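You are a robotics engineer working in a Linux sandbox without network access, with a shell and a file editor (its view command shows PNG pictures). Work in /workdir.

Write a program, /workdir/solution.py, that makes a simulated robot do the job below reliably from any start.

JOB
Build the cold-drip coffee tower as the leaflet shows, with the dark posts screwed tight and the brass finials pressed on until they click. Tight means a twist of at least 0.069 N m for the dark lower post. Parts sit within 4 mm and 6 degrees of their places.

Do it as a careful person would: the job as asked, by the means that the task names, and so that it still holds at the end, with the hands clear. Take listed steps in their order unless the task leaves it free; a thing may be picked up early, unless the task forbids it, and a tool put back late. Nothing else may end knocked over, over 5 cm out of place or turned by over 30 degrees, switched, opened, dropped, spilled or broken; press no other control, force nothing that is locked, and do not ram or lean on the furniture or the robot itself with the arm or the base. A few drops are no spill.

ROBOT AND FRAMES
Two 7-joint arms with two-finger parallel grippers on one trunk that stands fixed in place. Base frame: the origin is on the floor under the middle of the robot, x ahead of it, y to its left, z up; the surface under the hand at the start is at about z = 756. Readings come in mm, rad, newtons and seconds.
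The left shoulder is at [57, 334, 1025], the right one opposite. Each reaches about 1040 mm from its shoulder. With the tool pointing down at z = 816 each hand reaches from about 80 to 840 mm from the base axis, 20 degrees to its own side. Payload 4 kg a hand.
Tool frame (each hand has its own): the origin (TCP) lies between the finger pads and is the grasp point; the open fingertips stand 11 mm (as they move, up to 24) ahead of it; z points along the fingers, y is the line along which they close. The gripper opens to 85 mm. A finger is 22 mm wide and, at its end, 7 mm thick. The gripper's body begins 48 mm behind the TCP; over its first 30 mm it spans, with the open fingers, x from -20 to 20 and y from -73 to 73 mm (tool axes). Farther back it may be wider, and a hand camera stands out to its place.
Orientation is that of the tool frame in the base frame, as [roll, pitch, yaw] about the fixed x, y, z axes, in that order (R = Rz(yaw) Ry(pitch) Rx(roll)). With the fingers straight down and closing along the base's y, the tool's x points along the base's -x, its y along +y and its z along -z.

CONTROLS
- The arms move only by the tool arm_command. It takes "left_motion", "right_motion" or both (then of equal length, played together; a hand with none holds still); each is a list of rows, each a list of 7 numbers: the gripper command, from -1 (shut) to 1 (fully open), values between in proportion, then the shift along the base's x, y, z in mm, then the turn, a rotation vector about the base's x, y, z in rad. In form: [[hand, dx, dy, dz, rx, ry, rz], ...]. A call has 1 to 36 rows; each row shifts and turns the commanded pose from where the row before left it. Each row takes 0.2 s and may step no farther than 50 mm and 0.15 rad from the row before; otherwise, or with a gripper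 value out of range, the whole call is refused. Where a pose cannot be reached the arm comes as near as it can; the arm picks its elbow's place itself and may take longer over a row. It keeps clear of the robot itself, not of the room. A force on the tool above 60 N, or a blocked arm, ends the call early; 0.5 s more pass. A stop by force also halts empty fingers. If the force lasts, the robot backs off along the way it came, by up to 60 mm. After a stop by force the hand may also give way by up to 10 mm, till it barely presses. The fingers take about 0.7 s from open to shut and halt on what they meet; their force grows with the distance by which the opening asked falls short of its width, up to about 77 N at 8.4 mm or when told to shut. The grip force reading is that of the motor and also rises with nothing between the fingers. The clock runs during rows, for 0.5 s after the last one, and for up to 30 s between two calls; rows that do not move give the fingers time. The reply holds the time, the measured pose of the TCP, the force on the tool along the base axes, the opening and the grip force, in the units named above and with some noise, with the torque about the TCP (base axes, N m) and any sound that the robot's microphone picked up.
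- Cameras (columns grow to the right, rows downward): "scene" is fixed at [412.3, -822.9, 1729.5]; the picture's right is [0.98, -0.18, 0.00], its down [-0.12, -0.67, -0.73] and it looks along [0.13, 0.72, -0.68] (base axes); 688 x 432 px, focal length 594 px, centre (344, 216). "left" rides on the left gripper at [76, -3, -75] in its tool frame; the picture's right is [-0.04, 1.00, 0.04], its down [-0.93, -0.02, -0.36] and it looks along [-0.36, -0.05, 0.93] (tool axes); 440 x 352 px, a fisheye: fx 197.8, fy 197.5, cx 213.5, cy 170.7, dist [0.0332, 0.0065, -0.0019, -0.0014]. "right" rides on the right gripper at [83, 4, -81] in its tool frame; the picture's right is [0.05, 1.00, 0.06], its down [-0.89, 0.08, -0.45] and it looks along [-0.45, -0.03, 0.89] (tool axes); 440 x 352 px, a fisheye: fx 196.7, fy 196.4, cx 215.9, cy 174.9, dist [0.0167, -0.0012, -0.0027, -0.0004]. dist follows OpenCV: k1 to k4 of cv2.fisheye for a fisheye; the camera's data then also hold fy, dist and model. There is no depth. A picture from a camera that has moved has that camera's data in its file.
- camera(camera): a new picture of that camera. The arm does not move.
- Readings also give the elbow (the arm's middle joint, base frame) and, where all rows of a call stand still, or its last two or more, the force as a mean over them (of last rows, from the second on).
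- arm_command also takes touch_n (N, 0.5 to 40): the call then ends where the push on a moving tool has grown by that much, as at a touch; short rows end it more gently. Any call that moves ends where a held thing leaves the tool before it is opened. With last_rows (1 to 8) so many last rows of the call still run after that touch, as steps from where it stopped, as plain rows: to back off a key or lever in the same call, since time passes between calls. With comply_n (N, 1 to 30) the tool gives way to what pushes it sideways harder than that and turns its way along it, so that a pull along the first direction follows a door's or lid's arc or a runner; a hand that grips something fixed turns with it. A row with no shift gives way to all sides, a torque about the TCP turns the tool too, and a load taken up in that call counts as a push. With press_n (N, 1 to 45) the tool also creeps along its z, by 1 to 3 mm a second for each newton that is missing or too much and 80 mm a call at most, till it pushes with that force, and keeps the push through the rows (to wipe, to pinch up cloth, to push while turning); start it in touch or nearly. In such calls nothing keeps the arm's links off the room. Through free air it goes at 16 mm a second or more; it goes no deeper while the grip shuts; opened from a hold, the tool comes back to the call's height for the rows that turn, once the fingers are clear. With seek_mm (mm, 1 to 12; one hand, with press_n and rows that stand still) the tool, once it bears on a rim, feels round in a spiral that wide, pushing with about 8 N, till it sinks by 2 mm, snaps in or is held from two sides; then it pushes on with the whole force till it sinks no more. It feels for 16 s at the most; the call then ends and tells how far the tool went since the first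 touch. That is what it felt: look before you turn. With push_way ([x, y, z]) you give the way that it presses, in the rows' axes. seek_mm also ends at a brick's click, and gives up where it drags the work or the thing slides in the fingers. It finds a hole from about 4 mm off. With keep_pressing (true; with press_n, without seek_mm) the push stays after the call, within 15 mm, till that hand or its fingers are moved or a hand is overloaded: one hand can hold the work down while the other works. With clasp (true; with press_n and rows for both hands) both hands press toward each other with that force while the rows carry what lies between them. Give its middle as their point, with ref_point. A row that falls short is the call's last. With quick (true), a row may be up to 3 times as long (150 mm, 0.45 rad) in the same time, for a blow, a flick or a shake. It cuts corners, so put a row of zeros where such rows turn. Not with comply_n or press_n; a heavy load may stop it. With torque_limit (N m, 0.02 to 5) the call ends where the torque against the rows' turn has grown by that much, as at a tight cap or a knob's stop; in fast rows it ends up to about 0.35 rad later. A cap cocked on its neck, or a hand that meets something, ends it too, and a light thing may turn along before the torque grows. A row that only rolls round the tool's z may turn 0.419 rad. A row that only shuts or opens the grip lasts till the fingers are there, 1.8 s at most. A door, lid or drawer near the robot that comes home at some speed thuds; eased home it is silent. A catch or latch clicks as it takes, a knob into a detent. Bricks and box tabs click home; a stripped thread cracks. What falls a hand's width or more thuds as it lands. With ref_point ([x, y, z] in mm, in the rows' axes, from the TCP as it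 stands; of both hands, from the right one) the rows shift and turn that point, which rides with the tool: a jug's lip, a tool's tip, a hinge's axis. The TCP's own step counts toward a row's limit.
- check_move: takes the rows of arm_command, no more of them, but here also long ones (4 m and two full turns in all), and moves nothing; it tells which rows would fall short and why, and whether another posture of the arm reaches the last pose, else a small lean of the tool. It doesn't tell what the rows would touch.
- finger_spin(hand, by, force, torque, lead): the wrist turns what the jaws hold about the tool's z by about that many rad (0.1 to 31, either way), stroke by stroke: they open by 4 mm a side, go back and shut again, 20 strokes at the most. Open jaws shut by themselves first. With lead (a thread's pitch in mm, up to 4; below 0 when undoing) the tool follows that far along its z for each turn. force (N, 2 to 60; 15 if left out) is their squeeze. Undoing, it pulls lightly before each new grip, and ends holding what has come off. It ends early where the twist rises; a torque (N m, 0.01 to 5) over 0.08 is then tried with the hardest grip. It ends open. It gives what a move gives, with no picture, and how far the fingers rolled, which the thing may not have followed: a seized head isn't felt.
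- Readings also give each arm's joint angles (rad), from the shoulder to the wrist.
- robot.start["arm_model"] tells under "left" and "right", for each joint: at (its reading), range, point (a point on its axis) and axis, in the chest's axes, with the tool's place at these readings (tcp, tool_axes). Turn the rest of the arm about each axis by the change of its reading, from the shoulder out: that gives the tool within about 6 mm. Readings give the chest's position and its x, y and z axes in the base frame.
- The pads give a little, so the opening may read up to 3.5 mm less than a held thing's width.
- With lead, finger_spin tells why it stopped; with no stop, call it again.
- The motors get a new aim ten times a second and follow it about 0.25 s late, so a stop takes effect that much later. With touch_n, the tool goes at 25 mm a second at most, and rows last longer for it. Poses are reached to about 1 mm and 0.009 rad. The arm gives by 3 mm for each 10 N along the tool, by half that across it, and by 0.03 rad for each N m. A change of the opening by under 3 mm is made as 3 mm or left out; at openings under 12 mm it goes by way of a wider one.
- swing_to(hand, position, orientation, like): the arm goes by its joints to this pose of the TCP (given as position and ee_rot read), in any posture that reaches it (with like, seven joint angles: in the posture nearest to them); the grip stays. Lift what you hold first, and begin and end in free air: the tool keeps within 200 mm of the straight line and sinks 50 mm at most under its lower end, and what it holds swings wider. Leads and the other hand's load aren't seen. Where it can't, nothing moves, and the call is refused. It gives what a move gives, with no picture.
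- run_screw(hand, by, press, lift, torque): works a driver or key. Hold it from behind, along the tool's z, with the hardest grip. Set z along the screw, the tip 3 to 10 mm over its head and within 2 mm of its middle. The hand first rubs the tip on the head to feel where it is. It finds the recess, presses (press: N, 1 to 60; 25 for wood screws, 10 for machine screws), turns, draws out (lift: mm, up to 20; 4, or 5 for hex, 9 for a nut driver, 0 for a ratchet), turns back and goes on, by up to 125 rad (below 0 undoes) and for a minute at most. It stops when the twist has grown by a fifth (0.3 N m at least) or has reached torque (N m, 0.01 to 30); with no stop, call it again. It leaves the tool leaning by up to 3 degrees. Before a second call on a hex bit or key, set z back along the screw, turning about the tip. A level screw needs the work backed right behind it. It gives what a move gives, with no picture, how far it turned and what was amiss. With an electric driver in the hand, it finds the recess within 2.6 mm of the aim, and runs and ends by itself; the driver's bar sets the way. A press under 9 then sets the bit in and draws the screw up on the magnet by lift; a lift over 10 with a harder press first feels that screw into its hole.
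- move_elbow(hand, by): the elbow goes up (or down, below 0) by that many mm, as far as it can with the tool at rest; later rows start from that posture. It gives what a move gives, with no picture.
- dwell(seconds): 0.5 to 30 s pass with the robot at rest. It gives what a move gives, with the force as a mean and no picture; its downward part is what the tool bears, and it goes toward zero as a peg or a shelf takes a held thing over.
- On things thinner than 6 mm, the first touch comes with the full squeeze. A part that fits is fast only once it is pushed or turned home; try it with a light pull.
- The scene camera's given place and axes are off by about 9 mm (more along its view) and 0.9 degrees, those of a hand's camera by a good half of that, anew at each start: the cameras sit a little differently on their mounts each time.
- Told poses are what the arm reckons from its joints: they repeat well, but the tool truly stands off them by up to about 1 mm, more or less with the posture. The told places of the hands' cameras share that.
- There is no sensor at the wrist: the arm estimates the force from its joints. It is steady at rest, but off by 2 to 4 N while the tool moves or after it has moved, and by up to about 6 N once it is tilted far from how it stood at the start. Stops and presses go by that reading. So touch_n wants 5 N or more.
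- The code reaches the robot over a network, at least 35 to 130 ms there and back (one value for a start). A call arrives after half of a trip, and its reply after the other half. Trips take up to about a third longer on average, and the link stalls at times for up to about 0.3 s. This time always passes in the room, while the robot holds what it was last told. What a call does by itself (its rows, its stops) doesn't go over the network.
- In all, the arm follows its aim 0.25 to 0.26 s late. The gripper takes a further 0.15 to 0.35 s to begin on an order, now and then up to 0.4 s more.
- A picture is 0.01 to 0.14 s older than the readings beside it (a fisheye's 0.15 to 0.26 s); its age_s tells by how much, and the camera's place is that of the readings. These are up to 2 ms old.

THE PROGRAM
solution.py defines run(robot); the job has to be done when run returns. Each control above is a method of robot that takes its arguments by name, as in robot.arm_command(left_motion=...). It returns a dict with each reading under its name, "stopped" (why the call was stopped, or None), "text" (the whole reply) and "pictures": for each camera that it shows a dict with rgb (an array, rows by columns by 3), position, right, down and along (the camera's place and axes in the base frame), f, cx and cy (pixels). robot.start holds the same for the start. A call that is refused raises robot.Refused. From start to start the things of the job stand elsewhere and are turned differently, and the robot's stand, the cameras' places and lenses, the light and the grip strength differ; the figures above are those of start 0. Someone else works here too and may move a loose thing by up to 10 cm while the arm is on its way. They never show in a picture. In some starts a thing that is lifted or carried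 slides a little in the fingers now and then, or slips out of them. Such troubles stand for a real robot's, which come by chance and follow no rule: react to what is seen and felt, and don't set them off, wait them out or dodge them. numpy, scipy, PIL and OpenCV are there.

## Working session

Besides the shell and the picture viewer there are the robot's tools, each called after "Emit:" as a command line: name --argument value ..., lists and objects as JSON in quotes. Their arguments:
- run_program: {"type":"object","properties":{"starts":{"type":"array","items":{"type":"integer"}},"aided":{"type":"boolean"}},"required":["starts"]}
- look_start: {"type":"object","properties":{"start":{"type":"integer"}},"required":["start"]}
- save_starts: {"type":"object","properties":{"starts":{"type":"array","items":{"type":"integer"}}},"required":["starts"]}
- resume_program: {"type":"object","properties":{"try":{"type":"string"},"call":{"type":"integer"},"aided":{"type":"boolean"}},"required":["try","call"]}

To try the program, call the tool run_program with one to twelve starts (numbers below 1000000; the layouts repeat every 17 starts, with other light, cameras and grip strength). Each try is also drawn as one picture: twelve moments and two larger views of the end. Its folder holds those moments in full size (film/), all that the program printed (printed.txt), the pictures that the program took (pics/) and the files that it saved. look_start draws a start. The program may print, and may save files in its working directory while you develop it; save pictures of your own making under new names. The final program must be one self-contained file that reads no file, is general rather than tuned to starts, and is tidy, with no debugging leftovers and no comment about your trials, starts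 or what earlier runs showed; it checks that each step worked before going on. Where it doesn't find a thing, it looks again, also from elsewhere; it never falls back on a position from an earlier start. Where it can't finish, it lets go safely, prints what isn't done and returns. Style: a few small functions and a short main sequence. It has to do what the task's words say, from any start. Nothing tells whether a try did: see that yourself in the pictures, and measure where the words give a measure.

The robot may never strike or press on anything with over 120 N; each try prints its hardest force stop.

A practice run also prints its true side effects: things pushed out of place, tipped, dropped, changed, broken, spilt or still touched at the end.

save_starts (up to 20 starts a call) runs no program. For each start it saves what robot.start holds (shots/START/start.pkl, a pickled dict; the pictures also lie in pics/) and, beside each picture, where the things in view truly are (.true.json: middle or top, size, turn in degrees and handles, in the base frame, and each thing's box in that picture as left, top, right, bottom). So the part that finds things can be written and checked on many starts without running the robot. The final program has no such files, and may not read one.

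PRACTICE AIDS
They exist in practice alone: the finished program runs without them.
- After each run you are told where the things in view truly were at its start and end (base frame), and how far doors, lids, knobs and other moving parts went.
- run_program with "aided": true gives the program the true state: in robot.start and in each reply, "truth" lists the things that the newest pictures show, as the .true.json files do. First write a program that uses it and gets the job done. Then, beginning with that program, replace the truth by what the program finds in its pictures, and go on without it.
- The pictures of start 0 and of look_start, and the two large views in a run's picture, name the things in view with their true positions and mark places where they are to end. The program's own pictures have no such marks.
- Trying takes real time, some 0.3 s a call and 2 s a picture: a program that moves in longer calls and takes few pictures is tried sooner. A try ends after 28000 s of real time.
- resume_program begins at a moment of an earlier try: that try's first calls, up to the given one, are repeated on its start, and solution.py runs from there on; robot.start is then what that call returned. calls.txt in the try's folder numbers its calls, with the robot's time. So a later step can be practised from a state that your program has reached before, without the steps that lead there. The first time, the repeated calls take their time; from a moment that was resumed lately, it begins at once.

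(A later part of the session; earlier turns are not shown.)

```bash
cd /workdir && cat src/f_work.py src/g_steps.py; cat dev/build.sh dev/wrap.py
```

```text
# ---------------------------------------------------------------- choosing a grasp

# Where the pads may go on a part: height over its foot, distance from its axis, the width between them, and a cost.
GRIPS = {
    "dark post": [(97, 0, 16.4, 0)], "pale post": [(97, 0, 16.4, 0)], "funnel": [(18, 0, 50.5, 0)],
    "carafe": [(70, 0, 43.7, 0)], "chamber": [(68, 0, 54.7, 0)], "globe": [(81, 0, 49.7, 0)],
    "lid": [(21, 0, 16.4, 0)], "filter": [(85, 0, 12.9, 0)], "finial": [(9.5, 0, 19.4, 0), (13.5, 0, 19.4, 2.5)],
    "shelf": [(4.6, 47.6, 58.5, 0), (4.6, -47.6, 58.5, 0)],
}
# Where on the pads that place may lie, in the tool frame, and what that costs.
SEATS = [((0, 0, 8), 0), ((0, 0, 14), 0.05), ((0, 0, 18), 0.2), ((-4, 0, 19.5), 0.35), ((4, 0, 19.5), 0.45),
         ((0, 0, 21.5), 0.9)]
ROLLS = np.radians(np.arange(0, 360, 10))


@dataclass
class Grasp:
    """A way to take a part to a goal; `pick` and `put` are the tool's poses at both."""
    arm: Arm
    width: float
    part: Part
    pick: tuple
    goal: Part
    put: tuple
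    cost: float


def opening_for(width):
    return min(width + 13, 85)


@functools.cache
def holds(kind, scale, upright):
    """Ways to hold a part: their cost, the width, and the tool's pose in the part's frame for each roll round it."""
    tilts = range(-12, 25, 12) if kind == "shelf" else range(-30, 46, 15) if upright else range(-90, 91, 15)
    found, part = [], Part(kind, np.zeros(3), np.eye(3), scale)
    for (height, offset, width, extra), (seat, cost), tilt in itertools.product(GRIPS[kind], SEATS, tilts):
        Rs = attitude(ROLLS, np.radians(tilt))
        positions = (height * UP + offset * Rs[:, :, 1]) * scale - Rs @ seat
        shut, wide = (clearance(hand_spheres(opening, np.array([80, 0, -78])), positions[:1], Rs[:1], [part], -200)[0]
                      for opening in (width * scale, opening_for(width * scale)))
        if seat[2] < fingertip(width) - 2.5 and (kind == "shelf" or shut > -1 and wide > 1.2):
            from_hole = (1 - np.cos(3 * np.arctan2(offset * Rs[:, 1, 1], offset * Rs[:, 0, 1]))) * (kind == "shelf")
            cramp = 3 * np.exp((5 - 6 * wide) / 3.5) * (kind != "shelf")
            found.append((extra + cost + abs(tilt - 3) / 70 + cramp + 0.1 * from_hole, width * scale, positions, Rs))
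    return found


def hand_cost(arm, floor, others, width, positions, Rs, lift=0):
    """How cramped the hand is in each pose, and the arm there and `lift` above; infinite where they can't be."""
    cost, slack = np.full(len(Rs), np.inf), np.minimum(arm.slack(positions, Rs), arm.slack(positions + lift * UP, Rs))
    shut = hand_spheres(width, arm.lens)
    spheres = np.vstack([hand_spheres(opening_for(width), arm.lens), shut[shut[:, 3] < 4]])
    room = 3 * clearance(spheres, positions, Rs, [], floor) - 3.5
    able = (slack > 0.03) & (room > 1.5)
    if able.any():
        room = np.minimum(room[able], clearance(spheres, positions[able], Rs[able], others, 0))
        cost[able] = np.where(room > 1.5, 3 * np.exp(-room / 3.5), np.inf) + 1.5 * np.exp(-slack[able] / 0.12)
    return cost


def grasp_options(bench, arm, hold, parts, goals):
    """The best pairs of poses in which an arm can, with one hold, pick one of the parts up and put it at a goal."""
    cost, width, positions, Rs = hold
    poses, costs = {}, {}
    for place in parts + goals:
        poses[place] = place.foot + positions @ place.R.T, place.R @ Rs
        others = bench.fixed + bench.besides(*([place] if place in parts else parts))
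        top = max(bench.home.at(143 * UP)[2], bench.summit[2] * (across(place.foot, bench.summit) < 100))
        costs[place] = hand_cost(arm, bench.floor(place), others, width, *poses[place], top + 23 - place.lowest)
    for part, goal in itertools.product(parts, goals):
        tried = sum(1.5 * (poses[part][1][:, :, 1] @ grasp.pick[1][:, 1]) ** 6
                    for grasp in bench.grasps if across(grasp.part.middle, part.middle) < 15)
        total = (costs[part] + cost + tried)[:, None] + costs[goal]
        if part.kind == "shelf":
            total[np.cos(3 * (ROLLS[:, None] - ROLLS)) < 0.99] = np.inf
        best = (total < np.inf) & ((total == total.min(0)) | (total == total.min(1, keepdims=True)))
        for i, j in zip(*np.nonzero(best)):
            yield Grasp(arm, width, part, (poses[part][0][i], poses[part][1][i]),
                        goal, (poses[goal][0][j], poses[goal][1][j]), total[i, j])


def approach_cost(bench, grasp, place, position, R):
    """How much more cramped the hand is on its way down to a pose than it is there."""
    load = np.pad((place.surface() - position) @ R, ((0, 0), (0, 1)))
    top = bench.hover(np.vstack([hand_spheres(85, grasp.arm.lens), load]), position, R, grasp.part)
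    way = grasp.arm.path(top, (position, R), step=7)
    costs = hand_cost(grasp.arm, bench.floor(place), bench.fixed + bench.besides(grasp.part), grasp.width, *way)
    return costs.max() - costs[-1] if costs.max() < np.inf else np.inf


def plan_grasp(bench, parts, goals):
    """The best way for one hand to take one of the parts to one of the goals; None if there is none."""
    ways = holds(parts[0].kind, bench.home.scale, all(part.upright for part in parts))
    options = [grasp for arm in bench.arms for hold in ways for grasp in grasp_options(bench, arm, hold, parts, goals)]
    best = None
    for grasp in sorted(options, key=lambda option: option.cost)[:800]:
        if best and best.cost < grasp.cost + 0.15:
            break
        grasp.cost += approach_cost(bench, grasp, grasp.part, *grasp.pick)
        grasp.cost += approach_cost(bench, grasp, grasp.goal, *grasp.put)
        if grasp.cost < (best.cost if best else np.inf):
            best = grasp
    return best


# ---------------------------------------------------------------- picking and placing

def approach(bench, arm, position, R, width):
    arm.grip = arm.opening = opening_for(width)
    bench.travel(arm, position, R)


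def take_hold(arm, position, width):
    """Comes down on a part from just above it and grips it."""
    if arm.move(position, 4, touch_n=8):
        raise Setback("the fingers met something")
    arm.set_grip(width - 7)
    if abs(arm.width - width) > 3:
        raise Setback("the fingers did not close on it")


def release(bench, arm):
    arm.load = None
    arm.set_grip(arm.opening)
    bench.rise(arm)


def pick(bench, grasp):
    """Makes sure from near that the part is still there, grips it and lifts it."""
    arm, part, (position, R) = grasp.arm, grasp.part, grasp.pick
    bench.grasps.append(grasp)
    approach(bench, arm, position + max(part.highest + 30 - position[2], 25) * UP, R, grasp.width)
    (seen,), support = fit([part], [bench.look(arm)], bench.besides(part), NUDGED, 4)
    log("seen", seen.foot - part.foot, support, truth_error(seen))  #DBG
    if support < 0.23 or part.shift_to(seen) > 4:
        raise Setback("it is not where it was")
    position = position + seen.middle - part.middle
    take_hold(arm, position, grasp.width)
    bench.loose.remove(part)
    centred = seen.moved(arm.R[:, 1] * ((arm.position - position) @ arm.R[:, 1]))
    arm.load = centred.moved(-arm.position @ arm.R, arm.R.T)
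    arm.image = see_load(bench, arm, bench.look(arm), arm.load)
    bench.rise(arm)


def see_load(bench, arm, view, guess):
    """How the load appears to lie in the fingers, between which it can slide and swing."""
    freedom = 1.5, 0.2, 3, 0.003, guess.bulk / 800, 0.02, 1e-6
    (seen,), support = fit([guess.moved(arm.position, arm.R)], [view], bench.parts, freedom, 6, arm.R)
    log("load", (seen.middle - arm.position) @ arm.R - guess.middle, np.degrees(rotvec(arm.R.T @ seen.R @ guess.R.T)), support, truth_error(arm.load.moved(arm.position, arm.R)))  #DBG
    return seen.moved(-arm.position @ arm.R, arm.R.T) if support > 0.3 else guess


def watch_load(bench, arm):
    """Looks whether the load has slid in the fingers since it was last seen there; gives the view."""
    view = bench.look(arm)
    old, new = arm.image, see_load(bench, arm, view, arm.image)
    if old.shift_to(new) > 3:
        arm.load, arm.image = arm.load.moved(new.foot - old.foot, new.R @ old.R.T, old.foot), new
        log("SLID", truth_error(arm.load.moved(arm.position, arm.R)))  #DBG
    return view


def aligned(arm, goal, R, height):
    """The tool's pose, turned as little as may be from R, that has the load at some height over its goal."""
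    R = goal.R @ turn(-swing(R @ arm.load.axis @ goal.R)) @ goal.R.T @ R
    if goal.kind == "shelf":
        R = least_turn(goal.R @ (R @ arm.load.R).T) @ R
    return goal.foot - R @ arm.load.foot + height * UP, R


def lower(arm, goal, R, entry):
    """Lowers the load until it bears, feeling for the way in if it bears too soon; tells whether it is home."""
    home, R = aligned(arm, goal, R, 0)
    arm.reach((home + (entry + 4) * UP, R))
    arm.move(home - 8 * UP, 1.5, touch_n=7)
    log("gap", arm.position - home)  #DBG
    for force in (10, 10, 22):
        if arm.holds and arm.position[2] - home[2] > 3.5:
            arm.push(3, force, seek_mm=4)
            log("sought", arm.position - home)  #DBG
    if not arm.holds:
        raise Setback("it slipped out of the fingers")
    return arm.position[2] - home[2] <= np.clip(0.55 * entry, 3.5, 8)


def insert(bench, grasp, entry):
    """Lines the load up with its place in the tower and lets go once it is home."""
    arm, R = grasp.arm, grasp.put[1]
    bench.travel(arm, *aligned(arm, grasp.goal, R, entry + 15))
    for _ in range(2):
        view = watch_load(bench, arm)
        tower, support = fit(bench.built, [view], bench.loose + [arm.load.moved(arm.position, arm.R)], NUDGED, trust=0.5)
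        goal = grasp.goal.moved(tower[0].foot - bench.built[0].foot, tower[0].R @ bench.built[0].R.T, bench.built[0].foot)
        log("seat", goal.foot - grasp.goal.foot, np.degrees(rotvec(goal.R @ grasp.goal.R.T))[2], support, truth_error(tower[0]))  #DBG
        if support < 0.22:
            raise Setback("the tower is not where it was")
        if lower(arm, grasp.goal if goal.kind == "shelf" else goal, R, entry):
            bench.built.append(grasp.goal)
            bench.inserted = True
            return release(bench, arm)
        arm.move(np.r_[arm.position[:2], aligned(arm, goal, R, entry + 15)[0][2]], 3)
    raise Setback("it does not go into its place")


def set_down(bench, arm, place, R):
    bench.travel(arm, *aligned(arm, place, R, 25))
    watch_load(bench, arm)
    lower(arm, place, R, 12)
    bench.loose.append(place)
    release(bench, arm)


# ---------------------------------------------------------------- fastening

def spin(arm):
    """Spins what is between the fingers; tells whether it began to resist."""
    stopped = arm.call("finger_spin", hand=arm.side, by=31, force=20, torque=0.035, lead=1.5)
    arm.grip = arm.opening
    arm.unwind()
    return "torque" in stopped


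def twist(arm, torque):
    """Turns the hand slowly, bearing down so that the base stays; tells whether the twist rose to the torque at once."""
    position, R = arm.aim
    poses = [(position, turn(-angle * UP) @ R) for angle in np.radians(np.arange(-5, 20).clip(0))]
    stopped = arm.follow(poses, press_n=15, torque_limit=torque)
    log("twist", np.degrees(rotvec(R @ arm.R.T)[2]), stopped)  #DBG
    return bool(re.search("torque|twist", stopped)) and rotvec(R @ arm.R.T)[2] < 0.06


def screw_tight(bench, post):
    """Spins a post down its stud, and tightens it until it has twice stood firm."""
    position, Rs, width = post.at(109 * UP), attitude(ROLLS, 0), 2 * post.radius
    arm = max(bench.arms, key=lambda arm: min(arm.slack(position + 75 * UP, Rs).max(), 0.15))
    approach(bench, arm, position + 30 * UP, Rs[abs(arm.joints(position, Rs)[:, 6]).argmin()], width)
    take_hold(arm, position, width)
    if not any(spin(arm) for _ in range(4)):
        reject(bench, "it does not take the thread")
    arm.set_grip(0)
    if 2 not in itertools.accumulate(int(twist(arm, torque)) for torque in (0.14, 0.14, 0.14, 0.12, 0.1, 0.1)):
        raise Setback("it does not get tight")
    release(bench, arm)


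def press_home(bench, finial):
    """Presses a finial down its pin until it clicks, unless it has done so on being put there."""
    if any(arm.snaps for arm in bench.arms):
        return
    grasp = plan_grasp(bench, [finial], [finial])
    if not grasp:
        raise Setback("no hand can get at it")
    arm, (position, R) = grasp.arm, grasp.pick
    bench.grasps.append(grasp)
    approach(bench, arm, position + 25 * UP, R, grasp.width)
    take_hold(arm, position + 3.5 * UP, grasp.width)
    arm.set_grip(0)
    for force in (14, 24, 34, 45):
        if not arm.snaps:
            arm.push(10, force)
    release(bench, arm)
    if not arm.snaps:
        raise Setback("it did not click")


# ---------------------------------------------------------------- the job

@dataclass
class Step:
    kind: str
    seat: str  # the kind of part that it goes on
    height: float  # of its foot over the base's
    entry: float  # how far above that it meets its seat's rim
    proud: float = 0  # how far above that it rests until it is fastened
    fasten: callable = None


STEPS = [
    *[Step("dark post", "stud", 21, 13, 4, screw_tight)] * 3,
    Step("carafe", "base", 20.5, 6),
    Step("funnel", "carafe", 87, 11),
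    Step("shelf", "dark post", 127, 37),
    Step("chamber", "shelf", 119, 18),
    Step("filter", "chamber", 123, 77),
    *[Step("pale post", "dark post", 136, 28)] * 3,
    Step("shelf", "pale post", 245, 19),
    *[Step("finial", "pale post", 255.3, 8, 1.2, press_home)] * 3,
    Step("globe", "shelf", 238.5, 17),
    Step("lid", "globe", 320.5, 8),
]


def open_places(bench, step):
    """Where a step's part can go next."""
    base, seats = bench.built[0], np.array([part.foot for part in bench.built if part.kind == step.seat])
    seats = seats[seats[:, 2] > seats[-1, 2] - 10]
    taken = [part.foot for part in bench.built if part.kind == step.kind and KIT[step.kind][0] == 3]
    return [Part(step.kind, np.r_[seat[:2], base.at((step.height + step.proud) * UP)[2]], base.R, base.scale)
            for seat in (seats if KIT[step.kind][0] == 3 else [seats.mean(0)])
            if all(across(seat, foot) > 20 for foot in taken)]


def free_places(bench, part):
    """Roomy places on the board, near the robot, where a part can stand for a while."""
    spots = bench.home.at(grid(*np.linspace(*BOARD + np.outer([1, -1], [part.radius + 15] * 3), 18)[:, :2].T, [0]))
    room = np.min([other.distance(spots + 10 * UP) for other in bench.fixed[1:] + bench.parts]
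                  + [across(spots, riser) - 45 for riser in bench.risers], 0)
    merit = np.minimum(room - part.radius, 70) - across(spots, 400 * X) / 12
    return [Part(part.kind, spots[k], np.eye(3), part.scale) for k in np.argsort(-merit)[:12:3] if room[k] > part.radius + 25]


def better_lies(bench, part, goals):
    """Free places in which a part that lies flat could be laid so that a hand can take it to a goal or stand it up."""
    places = free_places(bench, part) if abs(part.axis[2]) < 0.2 else []
    lies = [part.moved(place.foot - part.middle).resting(turn(angle * UP) @ part.R, place.foot[2])
            for place in places[:2] for angle in range(6)]
    return [lie for lie in lies if plan_grasp(bench, [lie], [goal for goal in goals + places if goal.kind == part.kind])]


def next_grasp(bench, step, near=None):
    """The grasp that takes a step's part to its place or, failing that, sets something aside to that end.

    What has fallen on the tower is taken first, and then what does not stand upright.
    """
    base = bench.built[0]
    strays = [part for part in bench.loose if across(part.middle, base.foot) < base.radius]
    parts = strays[:1] or [part for part in bench.loose if part.kind == step.kind]
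    if not parts:
        raise Setback("it was not found")
    parts = [part for part in parts if not part.upright][:1] or parts
    if near is not None:
        parts = [min(parts, key=lambda part: across(part.middle, near))]
    goals = open_places(bench, step)
    grasp = parts[0].kind == step.kind and plan_grasp(bench, parts, goals)
    for part in sorted(bench.loose, key=lambda part: across(part.middle, parts[0].middle)):
        if not grasp and part.distance(parts[0].surface()).min() < 15 + part.height / 2:
            grasp = (plan_grasp(bench, [part], free_places(bench, part))
                     or plan_grasp(bench, [part], better_lies(bench, part, goals)))
    if not grasp:
        raise Setback("no hand can get at it")
    return grasp


def reject(bench, why):
    """Counts the newest part of the tower as loose again."""
    bench.loose.append(bench.built.pop())
    bench.inserted = False
    raise Setback(why)


def verify(bench):
    """Looks whether the newest part of the tower sits in its place, and notes how it is centred."""
    views = bench.follow_tower(bench.arms[0])
    part = bench.built[-1]
    (seen,), support = fit([part], views, bench.besides(part), SEATED, 4)
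    log("placed", seen.middle - part.middle, np.degrees(swing(seen.axis))[:2], part.shift_to(seen), support, truth_error(part))  #DBG
    if support < 0.28 or part.shift_to(seen) > 6:
        reject(bench, "it does not sit in its place")
    bench.built[-1] = part.moved(0.6 * (seen.middle - part.middle) * [1, 1, 0])


def fetch(bench, step):
    """Looks at a step's part from near, picks it up and puts it into the tower."""
    grasp = next_grasp(bench, step)
    if step.kind == "shelf" and grasp.arm is not bench.arms[0]:
        bench.follow_tower(grasp.arm)
    bench.revisit(grasp.part.middle, grasp.arm)
    bench.hunt(grasp.part.middle)
    grasp = next_grasp(bench, step, grasp.part.middle)
    log("==", grasp.part.kind, grasp.arm.side, grasp.cost, "tilt", np.degrees(np.arccos(min(1, -grasp.put[1][2, 2]))), grasp.part.foot, grasp.goal.foot)  #DBG
    pick(bench, grasp)
    if across(grasp.goal.foot, bench.summit) > bench.built[0].radius:
        set_down(bench, grasp.arm, grasp.goal, grasp.put[1])
        raise Setback("no hand can bring it to its place")
    for arm in bench.arms:
        arm.snaps = 0
    insert(bench, grasp, (step.entry - step.proud) * bench.home.scale)


def add_part(bench, step):
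    """Does one step, from where an earlier try at it has got to."""
    if not bench.inserted:
        fetch(bench, step)
    verify(bench)
    if step.fasten:
        part = bench.built[-1]
        step.fasten(bench, part)
        bench.built[-1] = replace(part, foot=np.r_[part.foot[:2], bench.built[0].at(step.height * UP)[2]])
        bench.follow_tower(bench.arms[0])


def shut_off(bench):
    """The parts that the tower would put out of reach before their turn."""
    future, found = copy.copy(bench), {}
    for index, step in enumerate(STEPS):
        future.loose = [part for part in bench.loose if part.kind in [later.kind for later in STEPS[index:]]]
        places = open_places(future, step)
        for part in future.loose:
            if part.kind == step.kind and part not in found and across(part.middle, bench.summit) < 240:
                grasp = plan_grasp(future, [part], places)
                found[part] = not grasp or grasp.cost > 5.5
        future.built = future.built + places[:1]
    return list(filter(found.get, found))


def set_aside(bench, part):
    """Takes a part to a free place, if a hand can."""
    bench.revisit(part.middle, min(bench.arms, key=lambda arm: across(arm.rest[0], part.middle)))
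    bench.hunt(part.middle)
    parts = [other for other in bench.loose if other.kind == part.kind and across(other.middle, part.middle) < 20]
    grasp = parts and plan_grasp(bench, parts, free_places(bench, part))
    if grasp:
        log("==", "ASIDE" + grasp.part.kind, grasp.arm.side, grasp.cost, "tilt", np.degrees(np.arccos(min(1, -grasp.put[1][2, 2]))), grasp.part.foot, grasp.goal.foot)  #DBG
        pick(bench, grasp)
        set_down(bench, grasp.arm, grasp.goal, grasp.put[1])


def let_go(bench):
    """Puts back what the working hand still holds, and takes that hand out from among the things."""
    arm = bench.arms[0]
    if arm.load and arm.holds:
        bench.rise(arm)
        return set_down(bench, arm, bench.grasps[-1].part, bench.grasps[-1].pick[1])
    if arm.load:
        lost, goal = arm.load.moved(arm.position, arm.R), bench.grasps[-1].goal
        bench.loose.append(goal if across(lost.foot, goal.foot) < 10 else lost)
    release(bench, arm)


def persist(bench, action, subject):
    """Does something; after a setback, looks at things anew and tries again."""
    for attempt in range(8):
        try:
            if attempt:
                spot = np.r_[bench.arms[0].position[:2], bench.home.foot[2]]
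                let_go(bench)
                bench.follow_tower(bench.arms[0])
                bench.revisit(spot, bench.arms[0])
                bench.hunt(spot)
            return action(bench, subject)
        except Setback as setback:
            log("SETBACK", setback)  #DBG
            trouble = setback
    raise trouble


def withdraw(bench):
    """Lets go of anything that is still held, at the worst right below the hand, and takes the hands to rest."""
    arm = bench.arms[0]
    with suppress(Setback):
        let_go(bench)
    with suppress(Setback):
        if arm.load:
            arm.move(np.r_[arm.position[:2], bench.table], 3, touch_n=7)
            release(bench, arm)
        bench.travel(arm, *arm.rest)


def run(robot):
    bench, steps = Bench(robot), list(STEPS)
    try:
        bench.survey()
        bench.hunt(bench.summit)
        for part in shut_off(bench):
            persist(bench, set_aside, part)
        while steps:
            bench.grasps, bench.inserted = [], False
            persist(bench, add_part, steps[0])
            steps.pop(0)
    except Setback as setback:
        print(f"Not done: {', '.join(step.kind for step in steps)}. Stopped at the first of these: {setback}.")
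    if bench.built:
        withdraw(bench)
#!/bin/bash
# build.sh        -> solution.py with logging wrapper; build.sh final -> clean
cd /workdir
if [ "$1" = final ]; then cat src/*.py | grep -v '#DBG' > solution.py; else cat src/*.py dev/wrap.py $1 > solution.py; fi
python -m py_compile solution.py && wc -l solution.py


# ---- development wrapper
import pickle as _pickle, time as _time, traceback as _tb
np.set_printoptions(suppress=True, precision=1, linewidth=200)
_KIND = {'tower base': 'base', 'pale upper post': 'pale post', 'dark lower post': 'dark post', 'round shelf': 'shelf', 'small glass carafe': 'carafe', 'china funnel': 'funnel',
         'glass brew chamber': 'chamber', 'lift-out filter': 'filter', 'glass water globe': 'globe', 'globe lid': 'lid', 'brass finial': 'finial'}
_S = dict(n=0, truth=[], f=None, pics=[], last=None)


def log(*a, quiet=False):
    print(f"[{_S['n']}]" + ' ~' * bool(quiet), *[round(float(x), 2) if isinstance(x, (float, np.floating)) else x for x in a], file=_S['f'], flush=True)


def truth_error(part):
    c = [t for t in _S['truth'] if _KIND.get(t['name']) == part.kind]
    if not c: return 'T?'
    t = min(c, key=lambda t: np.linalg.norm(t['centre'] - part.middle))
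    e = t['centre'] - part.middle
    if np.linalg.norm(e) > 30: return 'T?'
    if t['tilt'] < 3: e[2] = t['foot_top_z'][0] - part.foot[2]
    return f"T{e}" + (f"t{t['tilt']}" if t['tilt'] else '')


class _Proxy:
    def __init__(self, robot): self._r = robot

    def __getattr__(self, name):
        f = getattr(self._r, name)
        if name in ('start', 'Refused'): return f

        def call(**kw):
            r = f(**kw); _S['n'] += 1
            if r.get('truth'): _S['truth'] = r['truth']
            if name == 'camera':
                s, q = kw['camera'], _S['last']; p = dict(r['pictures'][s]); p['rgb'] = cv2.imencode('.png', p['rgb'])[1]
                _S['pics'].append(dict(n=_S['n'], picture=p, side=s, truth=_S['truth'], opening=q.get(s + '_width'), position=q.get(s + '_position'), rot=q.get(s + '_ee_rot'), state=_state()))
                return r
            _S['last'] = r
            s = kw.get('hand') or ('left' if 'left_motion' in kw else 'right')
            extra = [l for l in r['text'].split('\n') if l and not l.startswith(('left', 'right', 'chest', 'time', 'truth', 'stops so far'))]
            if name != 'dwell' or extra:
                rows = kw.get(s + '_motion'); opts = {k: v for k, v in kw.items() if k in ('touch_n', 'press_n', 'seek_mm', 'comply_n', 'by', 'torque_limit')}
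                log('   .', name[:6], s[0], f"{len(rows)}r g{(rows[-1][0] + 1) * 42.5:.0f}" if rows else '', opts or '', f"t{r['time']:.0f}", np.array(r[s + '_position']), 'F', np.array(r[s + '_force']), 'w', r[s + '_width'], r[s + '_gripper_force'], 'q3', r[s + '_joint angles'][2], 'q7', r[s + '_joint angles'][6], 'tz', r[s + '_torque'][2], extra or '')
            return r
        return call


def _state():
    b = _S.get('bench')
    return b and dict(error={a.side: a.camera_error for a in b.arms}, load={a.side: a.load and dict(a.load.__dict__) for a in b.arms}, table=b.table, fixed=[dict(f.__dict__) for f in b.fixed],
                      built=[dict(p.__dict__) for p in b.built], loose=[dict(p.__dict__) for p in b.loose])


_run, _init = run, Bench.__init__


def _init2(self, robot): _init(self, robot); _S['bench'] = self


Bench.__init__ = _init2


def run(robot):
    _S['f'] = open('log.txt', 'w'); t0 = _time.process_time()
    try:
        _run(_Proxy(robot))
    except Exception:
        log(_tb.format_exc()); print(_tb.format_exc()[-300:])
    finally:
        log('cpu', _time.process_time() - t0)
        _pickle.dump(_S['pics'], open('views.pkl', 'wb'))
```

```bash
cd /workdir && cp -r src old/src_017 && cat dev/common.py dev/sm.py dev/ed.py dev/show.py; ls; ls runs 2>/dev/null | tail -30
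```

```text
import sys, glob, pickle, time, json
sys.path.insert(0, '/workdir/dev')
for f in sorted(glob.glob('/workdir/src/*.py')): exec(compile(open(f).read(), f, 'exec'))
np.set_printoptions(suppress=True, precision=2, linewidth=160)
KIND = {'tower base': 'base', 'pale upper post': 'pale post', 'dark lower post': 'dark post', 'round shelf': 'shelf', 'small glass carafe': 'carafe', 'china funnel': 'funnel',
        'glass brew chamber': 'chamber', 'lift-out filter': 'filter', 'glass water globe': 'globe', 'globe lid': 'lid', 'brass finial': 'finial'}
def mkview(p, err=np.zeros(6)):
    r, s = p['r'], p['side']
    v = View(p, (np.array(r[s + '_position']), Rotation.from_euler('xyz', r[s + '_ee_rot']).as_matrix()), r[s + '_width'], err); v.side = s
    return v
def true_parts(truth):
    s = [t for t in truth if t['name'] == 'tower base'][0]['size'][0] / 170
    return [Part(KIND[t['name']], np.array([*t['centre'][:2], t['foot_top_z'][0]]), turn(UP * np.radians(t['yaw'] + 90)), s) for t in truth if t['tilt'] == 0 and t['name'] in KIND]
def draw(v, parts, k=2, box=None, col=(0, 255, 0)):
    im = cv2.resize(v.picture['rgb'], None, fx=k, fy=k, interpolation=cv2.INTER_CUBIC)
    for p in parts:
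        for u in v.project(p.outline(v.eye)[0]):
            x, y = np.round((u + .5) * k - .5).astype(int)
            if 0 <= x < im.shape[1] and 0 <= y < im.shape[0]: im[y, x] = col
    if box is not None:
        c = (v.project(box[0]) * k).astype(int); h = box[1]
        im = np.pad(im, ((2000, 2000), (2000, 2000), (0, 0)))[2000 + c[1] - h:2000 + c[1] + h, 2000 + c[0] - h:2000 + c[0] + h]
    return im[::-1, ::-1].copy()
def sheet(ims, n, name='/workdir/dev/a.png'):
    ims = list(ims) + [0 * ims[0]] * (-len(ims) % n)
    cv2.imwrite(name, np.vstack([np.hstack(ims[i:i + n]) for i in range(0, len(ims), n)])[:, :, ::-1])
def load9(s):
    D = pickle.load(open(f'/workdir/runs/009_start{s}/pics.pkl', 'rb')); E = pickle.load(open('/workdir/dev/cal9.pkl', 'rb'))
    V = []
    for p in D['pics']:
        v = mkview(p, E[s, p['side']])
        if all(np.linalg.norm(v.eye - w.eye) > 10 for w in V): V.append(v)
    return V, true_parts(D['start']['truth']), D['start']['truth']
S10 = [5, 8, 9, 10, 11, 12, 13, 14, 15, 16]
def load10(s):
    import os
    D = pickle.load(open(f'/workdir/runs/010_start{s}/pics.pkl', 'rb')); V = []
    for p in D['pics']:
        v = View(p['picture'], p['tool'], p['opening'], np.zeros(6)); v.side = p['side']; V.append(v)
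    f = f'/workdir/runs/010_start{s}/cal.pkl'
    if not os.path.exists(f):
        E = {}; P = {}
        for side in ('left', 'right'):
            E[side], pairs = calibrate([v for v in V if v.side == side]); P[side] = triangulate(pairs)
        pickle.dump((E, P), open(f, 'wb'))
    E, P = pickle.load(open(f, 'rb'))
    for v in V: v.correct(E[v.side])
    return V, true_parts(D['truth']), D['truth'], P
def load_run(name):
    return pickle.load(open(f'/workdir/runs/{name}/views.pkl', 'rb'))
def view_of(p):
    pic = dict(p['picture']); pic['rgb'] = cv2.imdecode(pic['rgb'], 1)
    return View(pic, (np.array(p['position']), Rotation.from_euler('xyz', p['rot']).as_matrix()), p['opening'], p['state']['error'][p['side']])
def truth_of(p, part):
    c = [t for t in p['truth'] if KIND.get(t['name']) == part.kind]
    t = min(c, key=lambda t: np.linalg.norm(t['centre'] - part.middle), default=None)
    return t if t and np.linalg.norm(t['centre'] - part.middle) < 30 else None
def log(*a, quiet=False):
    if not quiet: print(*[round(float(x), 2) if isinstance(x, (float, np.floating)) else x for x in a])
def truth_error(p): return ''
class Rb: pass
def bench_at(name, n, P=None):
    """bench state at the first picture with call number >= n; also all records"""
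    P = P or load_run(name); p = [p for p in P if p['n'] >= n and p['state']['built']][0]; S = p['state']; first = [p for p in P if p['state']['built']][0]['state']
    r = Rb(); r.start = pickle.load(open(f"/workdir/shots/{int(name.split('start')[1]) % 17}/start.pkl", 'rb'))
    B = Bench(r); B.home = Part(**first['built'][0]); B.table = S['table']; B.built = [Part(**d) for d in S['built']]; B.loose = [Part(**d) for d in S['loose']]
    B.risers = [d['foot'] for d in first['loose'] if d['kind'] == 'shelf']
    for f in S['fixed']: b = Box.__new__(Box); b.__dict__ = f; B.fixed.append(b)
    for q in P: q['state']['error'] = S['error']
    return B, P
def views_in(B, P, a, b):
    V = [view_of(p) for p in P if a <= p['n'] <= b]
    for v in V: v.classify(B.home.at(grid(*np.linspace(*BOARD, 30)[1:-1, :2].T, [0])))
    return V
def survey_views(B, P, board=False):
    V = views_in(B, P, 0, max(p['n'] for p in P if not p['state']['built']))
    if not board:
        for v in V: v.classify(grid(np.arange(450, 720, 15), np.arange(-300, 350, 15), [765]))
    return V
# anomalies of runs: sm.py <run prefix> [starts]
import sys, re, glob, numpy as np
def nums(s): return [float(x) for x in re.findall(r'-?\d+\.?\d*(?:e-?\d+)?', s)]
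def short(l):
    l = re.sub(r"stopped in row (\d+) \((left|right) hand\): ", r"stop\1 ", l); l = re.sub(r"the (left|right) tool went since the first touch", "went", l)
    l = re.sub(r"'stops so far: \d+',? ?", "", l); l = re.sub(r" +", " ", l).replace("[ ", "[").replace(" ]", "]").replace("'", "").replace('arm_co ', '').replace('fingers rolled: ', '')
    l = re.sub(r" q3 \S+ q7 \S+ tz \S+", "", l); l = re.sub(r"(\d)\.(?=[ \]])", r"\1", l).replace('SETBACK', '!!')
    return re.sub(r"; the commanded pose.*", "", l)[:170]
stats = {}
for d in sorted(glob.glob(f'/workdir/runs/{sys.argv[1]}_start*'), key=lambda d: int(d.split('start')[1])):
    if sys.argv[2:] and d.split('start')[1] not in sys.argv[2:]: continue
    out = []; kind = ''; shown = ''; q3 = q7 = 0; sets = 0
    for l in re.sub(r"'stops so far[^']*',? ?", '', open(d + '/log.txt').read()).split('\n'):
        m = re.match(r'\[(\d+)\] (~)? *(\S+) ?(.*)', l)
        if not m:
            if l: out.append(l[:150])
            continue
        n, quiet, tag, rest = m.groups(); body, _, T = rest.partition(' T'); v = nums(body); t = np.array(nums(T)[:3] or [0]); tilt = (nums(T)[3:] or [0])[0]; err = np.linalg.norm(t); bad = False
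        if tag == '==': kind = rest.split(' tilt')[0] + ' t' + rest.split('tilt ')[1].split('.')[0]; bad = 'ASIDE' in rest or v[0] > 4.5 or v[1] > 40
        elif tag == '.':
            q3 = max(q3, abs(nums(rest.split('q3')[1])[0]))
            if 'q7' in rest: q7 = max(q7, abs(nums(rest.split('q7')[1])[0]) * ('finger' not in rest))
            x = re.sub(r"'(stops so far|fingers rolled|strokes): [\d.]+'|'heard: snap'|'stopped: the twist[^']*'|\"stopped in row[^\"]*changed by as much[^\"]*\"|'stopped in row[^']*(torque|twist)[^']*'|[\[\], ]", '', rest[rest.index('q3'):].partition('[')[2])
            bad = bool(x) and ('seek_mm' not in rest or 'thud' in rest or 'above' in rest)
        elif tag in ('SETBACK', 'SLID', 'sought', 'Traceback'): bad = True; sets += tag == 'SETBACK'
        elif tag in ('found', 'revisit'): bad = (not quiet and (v[-1] < 0.42 or err > 2 or tag == 'found' and int(n) > 56)) or err > 3.5
        elif tag == 'seen': bad = v[3] < 0.36 or err > 2.5
        elif tag == 'load': bad = err > 2.8 or tilt > 2 and 'chamber' not in kind or v[6] < 0.27
        elif tag == 'seat': bad = v[4] < 0.4 or err > 2.8
        elif tag == 'tower': bad = v[4] < 0.45 or err > 2.5 or abs(v[3]) > 3 or np.hypot(*v[:2]) > 4
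        elif tag == 'placed': bad = v[5] > 3.8 or v[6] < 0.4 or err > 2.8 or tilt > 2
        elif tag == 'gap': bad = v[2] > 2.2 or v[2] < -3.2
        if tag in ('seen', 'load', 'seat', 'tower', 'placed') and err < 3: stats.setdefault(tag, []).append(v[-1])
        if bad and sets < 7:
            if shown != kind: out.append('\n  <' + kind + '>'); shown = kind
            if tag != '==': out.append(short(l))
    print('##', d.split('start')[1], f'q3 {q3} q7 {q7} setbacks {sets}', '|'.join(out))
print({k: np.percentile(v, [0, 3, 50]).round(2).tolist() for k, v in stats.items()})
def sub(f,a,b):
    f='/workdir/src/'+f if '/' not in f else f
    s=open(f).read(); assert s.count(a)==1,(f,a,s.count(a)); open(f,'w').write(s.replace(a,b))
def between(f,a,b,new):
    f='/workdir/src/'+f
    s=open(f).read(); i=s.index(a); j=s.index(b,i) if b else len(s); open(f,'w').write(s[:i]+new+s[j:])
# show.py run n,n,.. [kind|x,y,z] [zoom] [half]: pictures with the model drawn in
from common import *
ims = []; ns = list(map(int, sys.argv[2].split(','))); at = sys.argv[3] if sys.argv[3:] else None; k = float(sys.argv[4]) if sys.argv[4:] else 1; h = int(sys.argv[5]) if sys.argv[5:] else 170
for p in load_run(sys.argv[1]):
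    if p['n'] in ns:
        v = view_of(p); S = p['state']; parts = [Part(**d) for d in S['built'] + S['loose']]
        if S['load'][p['side']]: parts.append(Part(**S['load'][p['side']]).moved(*v.tool))
        c = None if not at or at == '-' else np.array(eval(at), float) if ',' in at else [q for q in parts if q.kind == at][-1].middle
        ims.append(draw(v, parts, k, None if c is None else (c, h)))
sheet(ims, min(3, len(ims)))
__pycache__
dev
old
pics
runs
shots
solution.py
src
start0
010_start12
010_start13
010_start14
010_start15
010_start16
010_start5
010_start8
010_start9
011_start13
011_start15
012_start15
013_start15
014_start15
015_start0
015_start12
015_start3
015_start9
016_start9
017_start1
017_start10
017_start11
017_start12
017_start16
017_start2
017_start3
017_start4
017_start5
017_start6
017_start7
017_start8
```

```bash
cd /workdir && cat dev/lg.sh; python dev/sm.py 017 16 | cut -c1-2500; grep -n "did not click" runs/017_start16/log.txt | head
```

```text
#!/bin/bash
# lg.sh run [all]: condensed log
if [ -z "$2" ]; then grep -v "^\[[0-9]*\]    \..*[0-9] $" runs/$1/log.txt | grep -v '] ~'; else cat runs/$1/log.txt; fi | sed -E "s/stopped in row ([0-9]+) \((left|right) hand\): /stop\1 /; s/the force on the tool changed by as much as was asked; the commanded pose now lies on the row's line, as far along as the tool got/TOUCH/; s/the (left|right) tool went since the first touch/went/; s/arm_co //; s/ +/ /g; s/q3 -?[0-9.]+ //; s/'//g" | cut -c1-250
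## 16 q3 1.35 q7 3.06 setbacks 5 
  <dark post right 0.25 t0>|[108] SLID T[0.9 -2.5 2]|
  <funnel right 0.79 t0>|[222] SLID T[0.5 0.6 -3.9]|[224] gap [1.1 -0.6 4.1]|[225] sought [1.5 -0.6 3.7]|[226] sought [1.4 -1 3.4]|
  <shelf left 0.41 t0>|[257] gap [0.1 0.5 34.1]|[258] sought [-0.5 0.8 -0.2]|
  <finial left 6.78 t90>|[427] load [1.2 0.1 -1.1] [0 0.7 -0.3] 0.35 T[0.3 -0.1 0.2]t94|[430] load [-0.4 0.1 0.2] [0 1 0.3] 0.4 T[0.2 0.4 -0.2]t4|[452] !! it did not click|[482] !! it did not click|[512] !! it did not click|
  <finial right 2.79 t0>|[581] !! it did not click|[611] !! it did not click
{'seen': [0.42, 0.43, 0.5], 'load': [0.31, 0.31, 0.5], 'seat': [0.53, 0.56, 0.66], 'tower': [0.51, 0.53, 0.57], 'placed': [0.41, 0.41, 0.54]}
486:[452] SETBACK it did not click
511:[482] SETBACK it did not click
536:[512] SETBACK it did not click
599:[581] SETBACK it did not click
624:[611] SETBACK it did not click
```

```bash
cd /workdir && dev/lg.sh 017_start16 all | sed -n '463,487p;500,511p;525,560p' | cut -c1-170
```

```text
[430] seat [0.4 0. 0. ] -0.1 0.64 T[-0.2 -0.6 -0.2]
[431] . l 3r g12 t1494 [ 534.6 -54.8 1048.6] F [0.4 0.8 4.1] w 19.7 42.6 q7 -0.81 tz -0.15 
[432] . l 13r g12 {touch_n: 7} t1497 [ 535.3 -55.7 1037.8] F [0.6 0. 6.4] w 19.7 42.4 q7 -0.79 tz -0.12 ["stop12 TOUCH"]
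[432] gap [ 0.4 -0.5 0.4]
[433] . l 1r g32 t1498 [ 534.7 -55.1 1037.6] F [0.3 0.5 5.3] w 32.6 0.1 q7 -0.79 tz -0.06 
[434] . l 7r g32 t1500 [ 534.9 -54.9 1077.6] F [1.9 2. 3.6] w 32.6 0.0 q7 -0.87 tz -0.26 
[435] . move_e l {by: 150} t1502 [ 535. -55.2 1077.5] F [1.9 0.5 3.4] w 32.6 0.0 q7 -0.81 tz -0.25 
[436] . l 13r g32 t1505 [ 538.2 -126.6 1091.9] F [1.4 1.8 2.3] w 32.6 0.1 q7 -1.89 tz -0.01 
[438] . l 16r g32 t1509 [ 538. -126.7 1091.7] F [0.4 1.3 2.4] w 32.6 0.1 q7 -0.03 tz 0.01 
[440] . l 16r g32 t1513 [ 538.4 -126.4 1091.6] F [1.8 2.1 2.4] w 32.6 0.2 q7 1.86 tz 0.09 
[441] tower [ 0.1 -0.2 0. ] -0.88 0.56 T[-0. -0.4 -0.2]
[441] placed [-0.1 0. -0.1] [ 0.4 -0.5] 0.27 0.49 T[-0.9 0.2 -0.2]
[442] . l 30r g32 t1521 [ 213.4 640.7 1178.6] F [0.3 1.1 1.3] w 32.6 0.1 q7 1.18 tz -0.13 
[443] . r 24r g32 t1527 [ 531.6 -77.9 1076.4] F [-2. -0.4 2.1] w 32.6 0.1 q7 -0.86 tz 0.16 
[444] . r 6r g32 {touch_n: 8} t1528 [ 531.2 -76.9 1055. ] F [-0.6 0.2 3.5] w 32.6 0.1 q7 -0.86 tz 0.29 
[445] . r 1r g12 t1530 [ 530.9 -77.1 1055.1] F [-1. 0.7 1.7] w 20.1 42.9 q7 -0.86 tz 0.18 
[446] . r 1r g0 t1531 [ 531. -77.1 1055.1] F [-0.9 0.8 1.8] w 20.1 42.7 q7 -0.86 tz 0.19 
[447] . r 10r g0 {press_n: 14} t1534 [ 531.3 -77. 1054.9] F [-1.2 0.2 14.3] w 20.1 42.6 q7 -0.86 tz 0.17 
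[448] . r 10r g0 {press_n: 24} t1536 [ 531.5 -76.9 1054.7] F [-1.4 1.2 24. ] w 20.1 42.9 q7 -0.86 tz 0.22 
[449] . r 10r g0 {press_n: 34} t1539 [ 532.2 -77.2 1046.7] F [-3. 0.4 32.3] w 20.1 43.1 q7 -0.86 tz 0.24 
[450] . r 10r g0 {press_n: 45} t1542 [ 532.3 -77. 1046.6] F [-4.7 -0.5 45.1] w 20.1 43.4 q7 -0.86 tz 0.21 
[451] . r 1r g32 t1544 [ 532.6 -76.9 1047.2] F [-0.9 -0.4 0.8] w 32.6 0.0 q7 -0.86 tz 0.18 
[452] . r 7r g32 t1546 [ 531.2 -77.1 1062. ] F [-1.6 0. 0.6] w 32.3 0.0 q7 -0.87 tz 0.24 
[452] SETBACK it did not click
[453] . r 1r g32 t1547 [ 531.2 -77.1 1061.8] F [-1.7 -0.1 0.7] w 32.3 0.0 q7 -0.87 tz 0.23 
[472] placed [1. 0.1 0.3] [1. 1.9] 1.38 0.43 T[ 0.1 -0.1 -0.2]
[473] . r 13r g32 t1584 [ 530.5 -77.4 1076.9] F [-2.6 -0.2 1.7] w 32.3 0.0 q7 0.6 tz 0.1 
[474] . r 6r g32 {touch_n: 8} t1586 [ 530.5 -77.1 1055.1] F [-1.2 -0.9 1.9] w 32.3 0.1 q7 0.6 tz 0.27 
[475] . r 1r g12 t1589 [ 530.5 -77. 1055.1] F [-1.4 -0.8 1.9] w 20.1 42.3 q7 0.6 tz 0.26 
[476] . r 1r g0 t1589 [ 530.6 -77. 1055.1] F [-1.3 -0.9 1.8] w 20.1 42.5 q7 0.6 tz 0.25 
[477] . r 10r g0 {press_n: 14} t1592 [ 530.1 -76.8 1054.9] F [-1. -1.6 13.9] w 20.1 42.4 q7 0.6 tz 0.2 
[478] . r 10r g0 {press_n: 24} t1595 [ 530.5 -76.4 1054.7] F [-2.4 -2.3 23.7] w 20.1 43.0 q7 0.59 tz 0.13 
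[479] . r 10r g0 {press_n: 34} t1597 [ 531.1 -75.9 1046.5] F [-4.6 -0.6 32.7] w 20.1 42.9 q7 0.59 tz 0.18 
[480] . r 10r g0 {press_n: 45} t1600 [ 530.9 -75.4 1046.4] F [-6.3 -2. 46. ] w 20.1 42.9 q7 0.59 tz 0.2 
[481] . r 1r g32 t1602 [ 531.4 -75.5 1047.1] F [-1.9 -0.3 1.8] w 32.6 0.0 q7 0.59 tz 0.2 
[482] . r 7r g32 t1605 [ 530. -77.5 1062.2] F [-1.1 0.8 0.2] w 32.6 0.0 q7 0.6 tz 0.16 
[482] SETBACK it did not click
[502] placed [0.4 0.4 0.3] [-0.9 0.9] 0.82 0.41 T[ 0. -0.6 -0.2]
[503] . r 18r g32 t1644 [ 529.6 -76.6 1076.2] F [-3. 0.2 0.8] w 32.6 0.0 q7 -0.21 tz 0.09 
[504] . r 6r g32 {touch_n: 8} t1646 [ 529.8 -76.6 1053.7] F [-1.6 0.5 2.9] w 32.6 0.0 q7 -0.22 tz 0.16 
[505] . r 1r g12 t1648 [ 529.7 -76.7 1054.4] F [-1.2 0.8 1.7] w 19.7 43.1 q7 -0.22 tz 0.16 
[506] . r 1r g0 t1648 [ 529.7 -76.7 1054.4] F [-1.2 0.8 1.7] w 19.7 42.9 q7 -0.22 tz 0.16 
[507] . r 10r g0 {press_n: 14} t1651 [ 530.2 -76.5 1054.2] F [-1.4 -0.5 13.9] w 19.7 43.2 q7 -0.22 tz 0.26 
[508] . r 10r g0 {press_n: 24} t1654 [ 530.8 -76.2 1054.2] F [-2. -0.5 24.1] w 19.7 42.7 q7 -0.22 tz 0.28 
[509] . r 10r g0 {press_n: 34} t1656 [ 531. -76.3 1046.6] F [-1.3 -0.4 32.5] w 19.7 43.0 q7 -0.22 tz 0.17 
[510] . r 10r g0 {press_n: 45} t1659 [ 531.5 -75.9 1046.5] F [-3.4 -1.6 44.5] w 19.7 43.0 q7 -0.22 tz 0.16 
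[511] . r 1r g32 t1661 [ 531.8 -75.5 1046.7] F [-1.2 0.7 0.8] w 32.3 0.1 q7 -0.22 tz 0.15 
[512] . r 7r g32 t1663 [ 529.6 -76.8 1062.1] F [-2.1 1. -0.8] w 32.6 0.1 q7 -0.21 tz 0.14 
[512] SETBACK it did not click
[513] . r 1r g32 t1664 [ 529.6 -76.8 1062.1] F [-2. 1.1 -0.7] w 32.6 0.0 q7 -0.21 tz 0.12 
[514] . r 7r g32 t1666 [ 529.4 -77. 1087. ] F [-1.7 0.8 -0.4] w 32.6 0.0 q7 -0.21 tz 0.16 
[515] . r 18r g32 t1670 [ 548.1 -136.7 1092.2] F [-2.7 0.8 2. ] w 32.6 0.1 q7 -1.89 tz 0.14 
[517] . r 16r g32 t1674 [ 547.8 -137.1 1092.1] F [-1.3 0.5 1.9] w 32.6 0.0 q7 -0.03 tz 0.16 
[519] . r 16r g32 t1678 [ 547.8 -136.5 1092.2] F [-1.1 -0.6 1. ] w 32.6 0.0 q7 1.82 tz 0.2 
[520] tower [0.1 0.2 0. ] -0.53 0.57 T[ 0.5 -0.5 -0.2]
[521] . r 5r g32 t1681 [ 529.3 -77. 1086.9] F [-2.5 -1.3 0.1] w 32.6 0.1 q7 1.81 tz 0.06 
[523] . r 16r g32 t1685 [ 529.3 -76.9 1087.4] F [-0.3 1.2 0.4] w 32.6 0.1 q7 -0.04 tz 0.16 
[525] . r 16r g32 t1689 [ 529. -77. 1086.7] F [ 0.7 -0.2 -0.1] w 32.6 0.0 q7 -1.9 tz 0.15 
[527] . r 7r g32 t1691 [ 548.4 -136.7 1092.1] F [-0.3 2.2 1. ] w 32.6 0.0 q7 -1.88 tz 0.16 
[529] . r 16r g32 t1695 [ 548.2 -136.4 1091.8] F [-3.1 1.6 1.3] w 32.6 0.0 q7 -0.03 tz 0.1 
[531] . r 16r g32 t1699 [ 548.2 -136.5 1092.4] F [-0.8 1.3 1.1] w 32.6 0.0 q7 1.82 tz 0.14 
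[532] tower [ 0.1 -0.1 0. ] 0.08 0.55 T[ 0.5 -0.4 -0.2]
[532] placed [ 0.1 -0.1 -0.1] [-0.6 2.5] 0.69 0.46 T[ 0.2 -0. -0.2]
[533] . r 30r g32 t1707 [ 530.7 -76.6 1077.6] F [ 0.2 -0.5 2.3] w 32.6 0.1 q7 -1.67 tz 0.19 
[534] . r 6r g32 {touch_n: 8} t1709 [ 529.9 -77.4 1055. ] F [-1.8 -0.6 1.4] w 32.6 0.2 q7 -1.67 tz 0.17 
[535] . r 1r g12 t1711 [ 530.5 -76.9 1055.2] F [-1.7 -1.8 0.6] w 20.1 43.1 q7 -1.67 tz 0.17 
[536] . r 1r g0 t1712 [ 530.5 -76.9 1055.2] F [-1.7 -1.8 0.6] w 20.1 43.0 q7 -1.67 tz 0.15 
[537] . r 10r g0 {press_n: 14} t1714 [ 530.8 -76.8 1055. ] F [-3.8 -1.9 14. ] w 20.1 42.6 q7 -1.67 tz 0.16 
[538] . r 10r g0 {press_n: 24} t1717 [ 531.4 -76.5 1054.4] F [-4.3 -1.8 23.7] w 20.1 42.5 q7 -1.67 tz 0.12 
[539] . r 10r g0 {press_n: 34} t1719 [ 531.3 -76.4 1046.4] F [-5.9 -0.7 34.9] w 19.7 43.7 q7 -1.66 tz 0.1 [heard: snap]
[540] . r 1r g32 t1721 [ 531.2 -76.8 1046.5] F [-2.1 1.2 0.8] w 32.3 0.0 q7 -1.67 tz 0.09 
[541] . r 7r g32 t1723 [ 530.2 -76.8 1069.3] F [-1.2 1.1 0.3] w 32.3 0.1 q7 -1.67 tz 0.16 
[542] . r 7r g32 t1725 [ 548.2 -136.8 1090.4] F [-1.8 1.9 0.6] w 32.3 0.0 q7 -1.88 tz 0.25 
```

```bash
cd /workdir && for d in runs/017_start{2,3,4,5,6,10} runs/015_start{0,9}; do echo $d; grep -E "press_n': (14|24|34|45)|heard" $d/log.txt | grep -v torque_limit | sed -E "s/arm_co //; s/ +/ /g; s/q3.*tz [^ ]+//; s/'//g" | cut -c1-130; done
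```

```text
runs/017_start2
[469] . r 10r g0 {press_n: 14} t1532 [ 584.2 -76.3 1042.5] F [-0.7 -0.3 13.1] w 19.1 46.7  
[470] . r 10r g0 {press_n: 24} t1535 [ 584.5 -76.1 1041.2] F [-2.5 -0.8 25. ] w 19.1 46.8  [heard: snap]
[495] . r 3r g12 {press_n: 10, seek_mm: 4} t1597 [ 606.1 19.3 1038.3] F [-1.5 1.4 -0.2] w 19.1 59.3  [the right tool went since th
[538] . r 10r g0 {press_n: 14} t1684 [ 677.5 -43. 1042.9] F [-1. 2. 13.6] w 19.1 46.2  
[539] . r 10r g0 {press_n: 24} t1687 [ 678.5 -42.8 1041.5] F [-2.3 2.4 24. ] w 19.1 47.5  [heard: snap]
runs/017_start3
[450] . l 10r g0 {press_n: 14} t1428 [ 462. 40.8 1045.5] F [-0.5 2.3 13.1] w 20.2 61.2  [heard: snap]
[488] . l 10r g0 {press_n: 14} t1513 [ 556.5 95. 1046.4] F [ 0.4 3.8 12.3] w 20.2 68.0  [heard: snap]
[526] . l 10r g0 {press_n: 14} t1591 [ 462.3 150.2 1045.6] F [-3.3 2.9 11.9] w 20.2 62.4  [heard: snap]
runs/017_start4
[466] . l 10r g0 {press_n: 14} t1539 [ 587. 65.4 1056.9] F [-1.5 0.4 14.3] w 20.5 78.6  [heard: snap]
[505] . l 10r g0 {press_n: 14} t1638 [ 581.5 170.6 1055.8] F [-1.3 -1. 13.7] w 20.5 78.9  [heard: snap]
[543] . l 10r g0 {press_n: 14} t1721 [ 675.1 119.9 1057.1] F [-3.9 0.4 13.1] w 20.5 79.0  [heard: snap]
runs/017_start5
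[453] . l 10r g0 {press_n: 14} t1425 [ 462.8 136.2 1058.2] F [ 0.1 -1.1 13.7] w 20.8 40.4  [heard: snap]
[478] . r 13r g13 {touch_n: 7} t1482 [ 451.8 23.6 1055.9] F [ 1.1 -0.8 1.6] w 20.8 39.6  [heard: snap, "stopped in row 13 (right h
[524] . l 10r g0 {press_n: 14} t1584 [ 553.7 69.3 1059.3] F [ 2.5 -0.3 13.7] w 20.8 39.6  [heard: snap]
runs/017_start6
[428] . l 13r g13 {touch_n: 7} t1386 [ 623.5 150.1 1045. ] F [ 0.8 1.7 -0.8] w 20.1 33.2  [heard: snap, "stopped in row 13 (left h
[474] . l 10r g0 {press_n: 14} t1496 [ 533.1 85.7 1046.5] F [ 1.1 0.8 15. ] w 20.1 33.8  [heard: snap]
[495] . l 22r g13 t1537 [ 476.4 -102.3 982.6] F [2.6 1.7 0.2] w 12.4 0.1  [heard: thud, stopped in row 5 (left hand): the held thi
[564] . l 10r g0 {press_n: 14} t1691 [ 529.4 196.1 1045.9] F [ 0.4 0.4 14.3] w 20.1 33.5  [heard: snap]
runs/017_start10
[436] . r 10r g0 {press_n: 14} t1331 [ 509.3 -127.7 1062. ] F [ 0.9 2.2 14.2] w 19.9 59.4  
[437] . r 10r g0 {press_n: 24} t1334 [ 509. -128. 1061.2] F [-1.6 2.1 23.5] w 19.7 59.6  [heard: snap]
[474] . r 10r g0 {press_n: 14} t1408 [ 518.6 -18.7 1061.4] F [-0.4 -0.6 13.9] w 19.7 59.6  [heard: snap]
[512] . r 10r g0 {press_n: 14} t1496 [ 604.9 -87.8 1061.7] F [-1.2 1.5 14. ] w 19.7 59.2  [heard: snap]
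runs/015_start0
[455] . l 15r g0 {press_n: 42} t1579 [ 571.8 73.8 1066.1] F [-1.2 -0.1 41.9] w 20.8 76.7 q3 -0.19 [heard: snap]
[494] . l 15r g0 {press_n: 42} t1667 [ 548.8 180.4 1065.7] F [-2.1 1. 41.6] w 20.8 76.6 q3 -0.01 [heard: snap]
[533] . l 15r g0 {press_n: 42} t1757 [ 653.2 143. 1065.3] F [-4.6 -0.1 41.9] w 20.8 76.5 q3 0.4 [heard: snap]
runs/015_start9
[433] . r 13r g13 {touch_n: 7} t1520 [ 550.2 62.9 1054.7] F [-1.2 4.5 0.6] w 19.6 83.5 q3 0.52 [heard: snap, "stopped in row 13 (r
[479] . l 15r g0 {press_n: 42} t1628 [ 644.1 15.5 1056.4] F [-1.3 -0.1 0.3] w 20.0 83.7 q3 -0.09 [heard: snap, stops so far: 1, st
[504] . r 13r g13 {touch_n: 7} t1681 [ 642.9 116.8 1055.2] F [-0.5 0.4 1.3] w 20.0 83.2 q3 0.51 [heard: snap, stops so far: 1, "st
```

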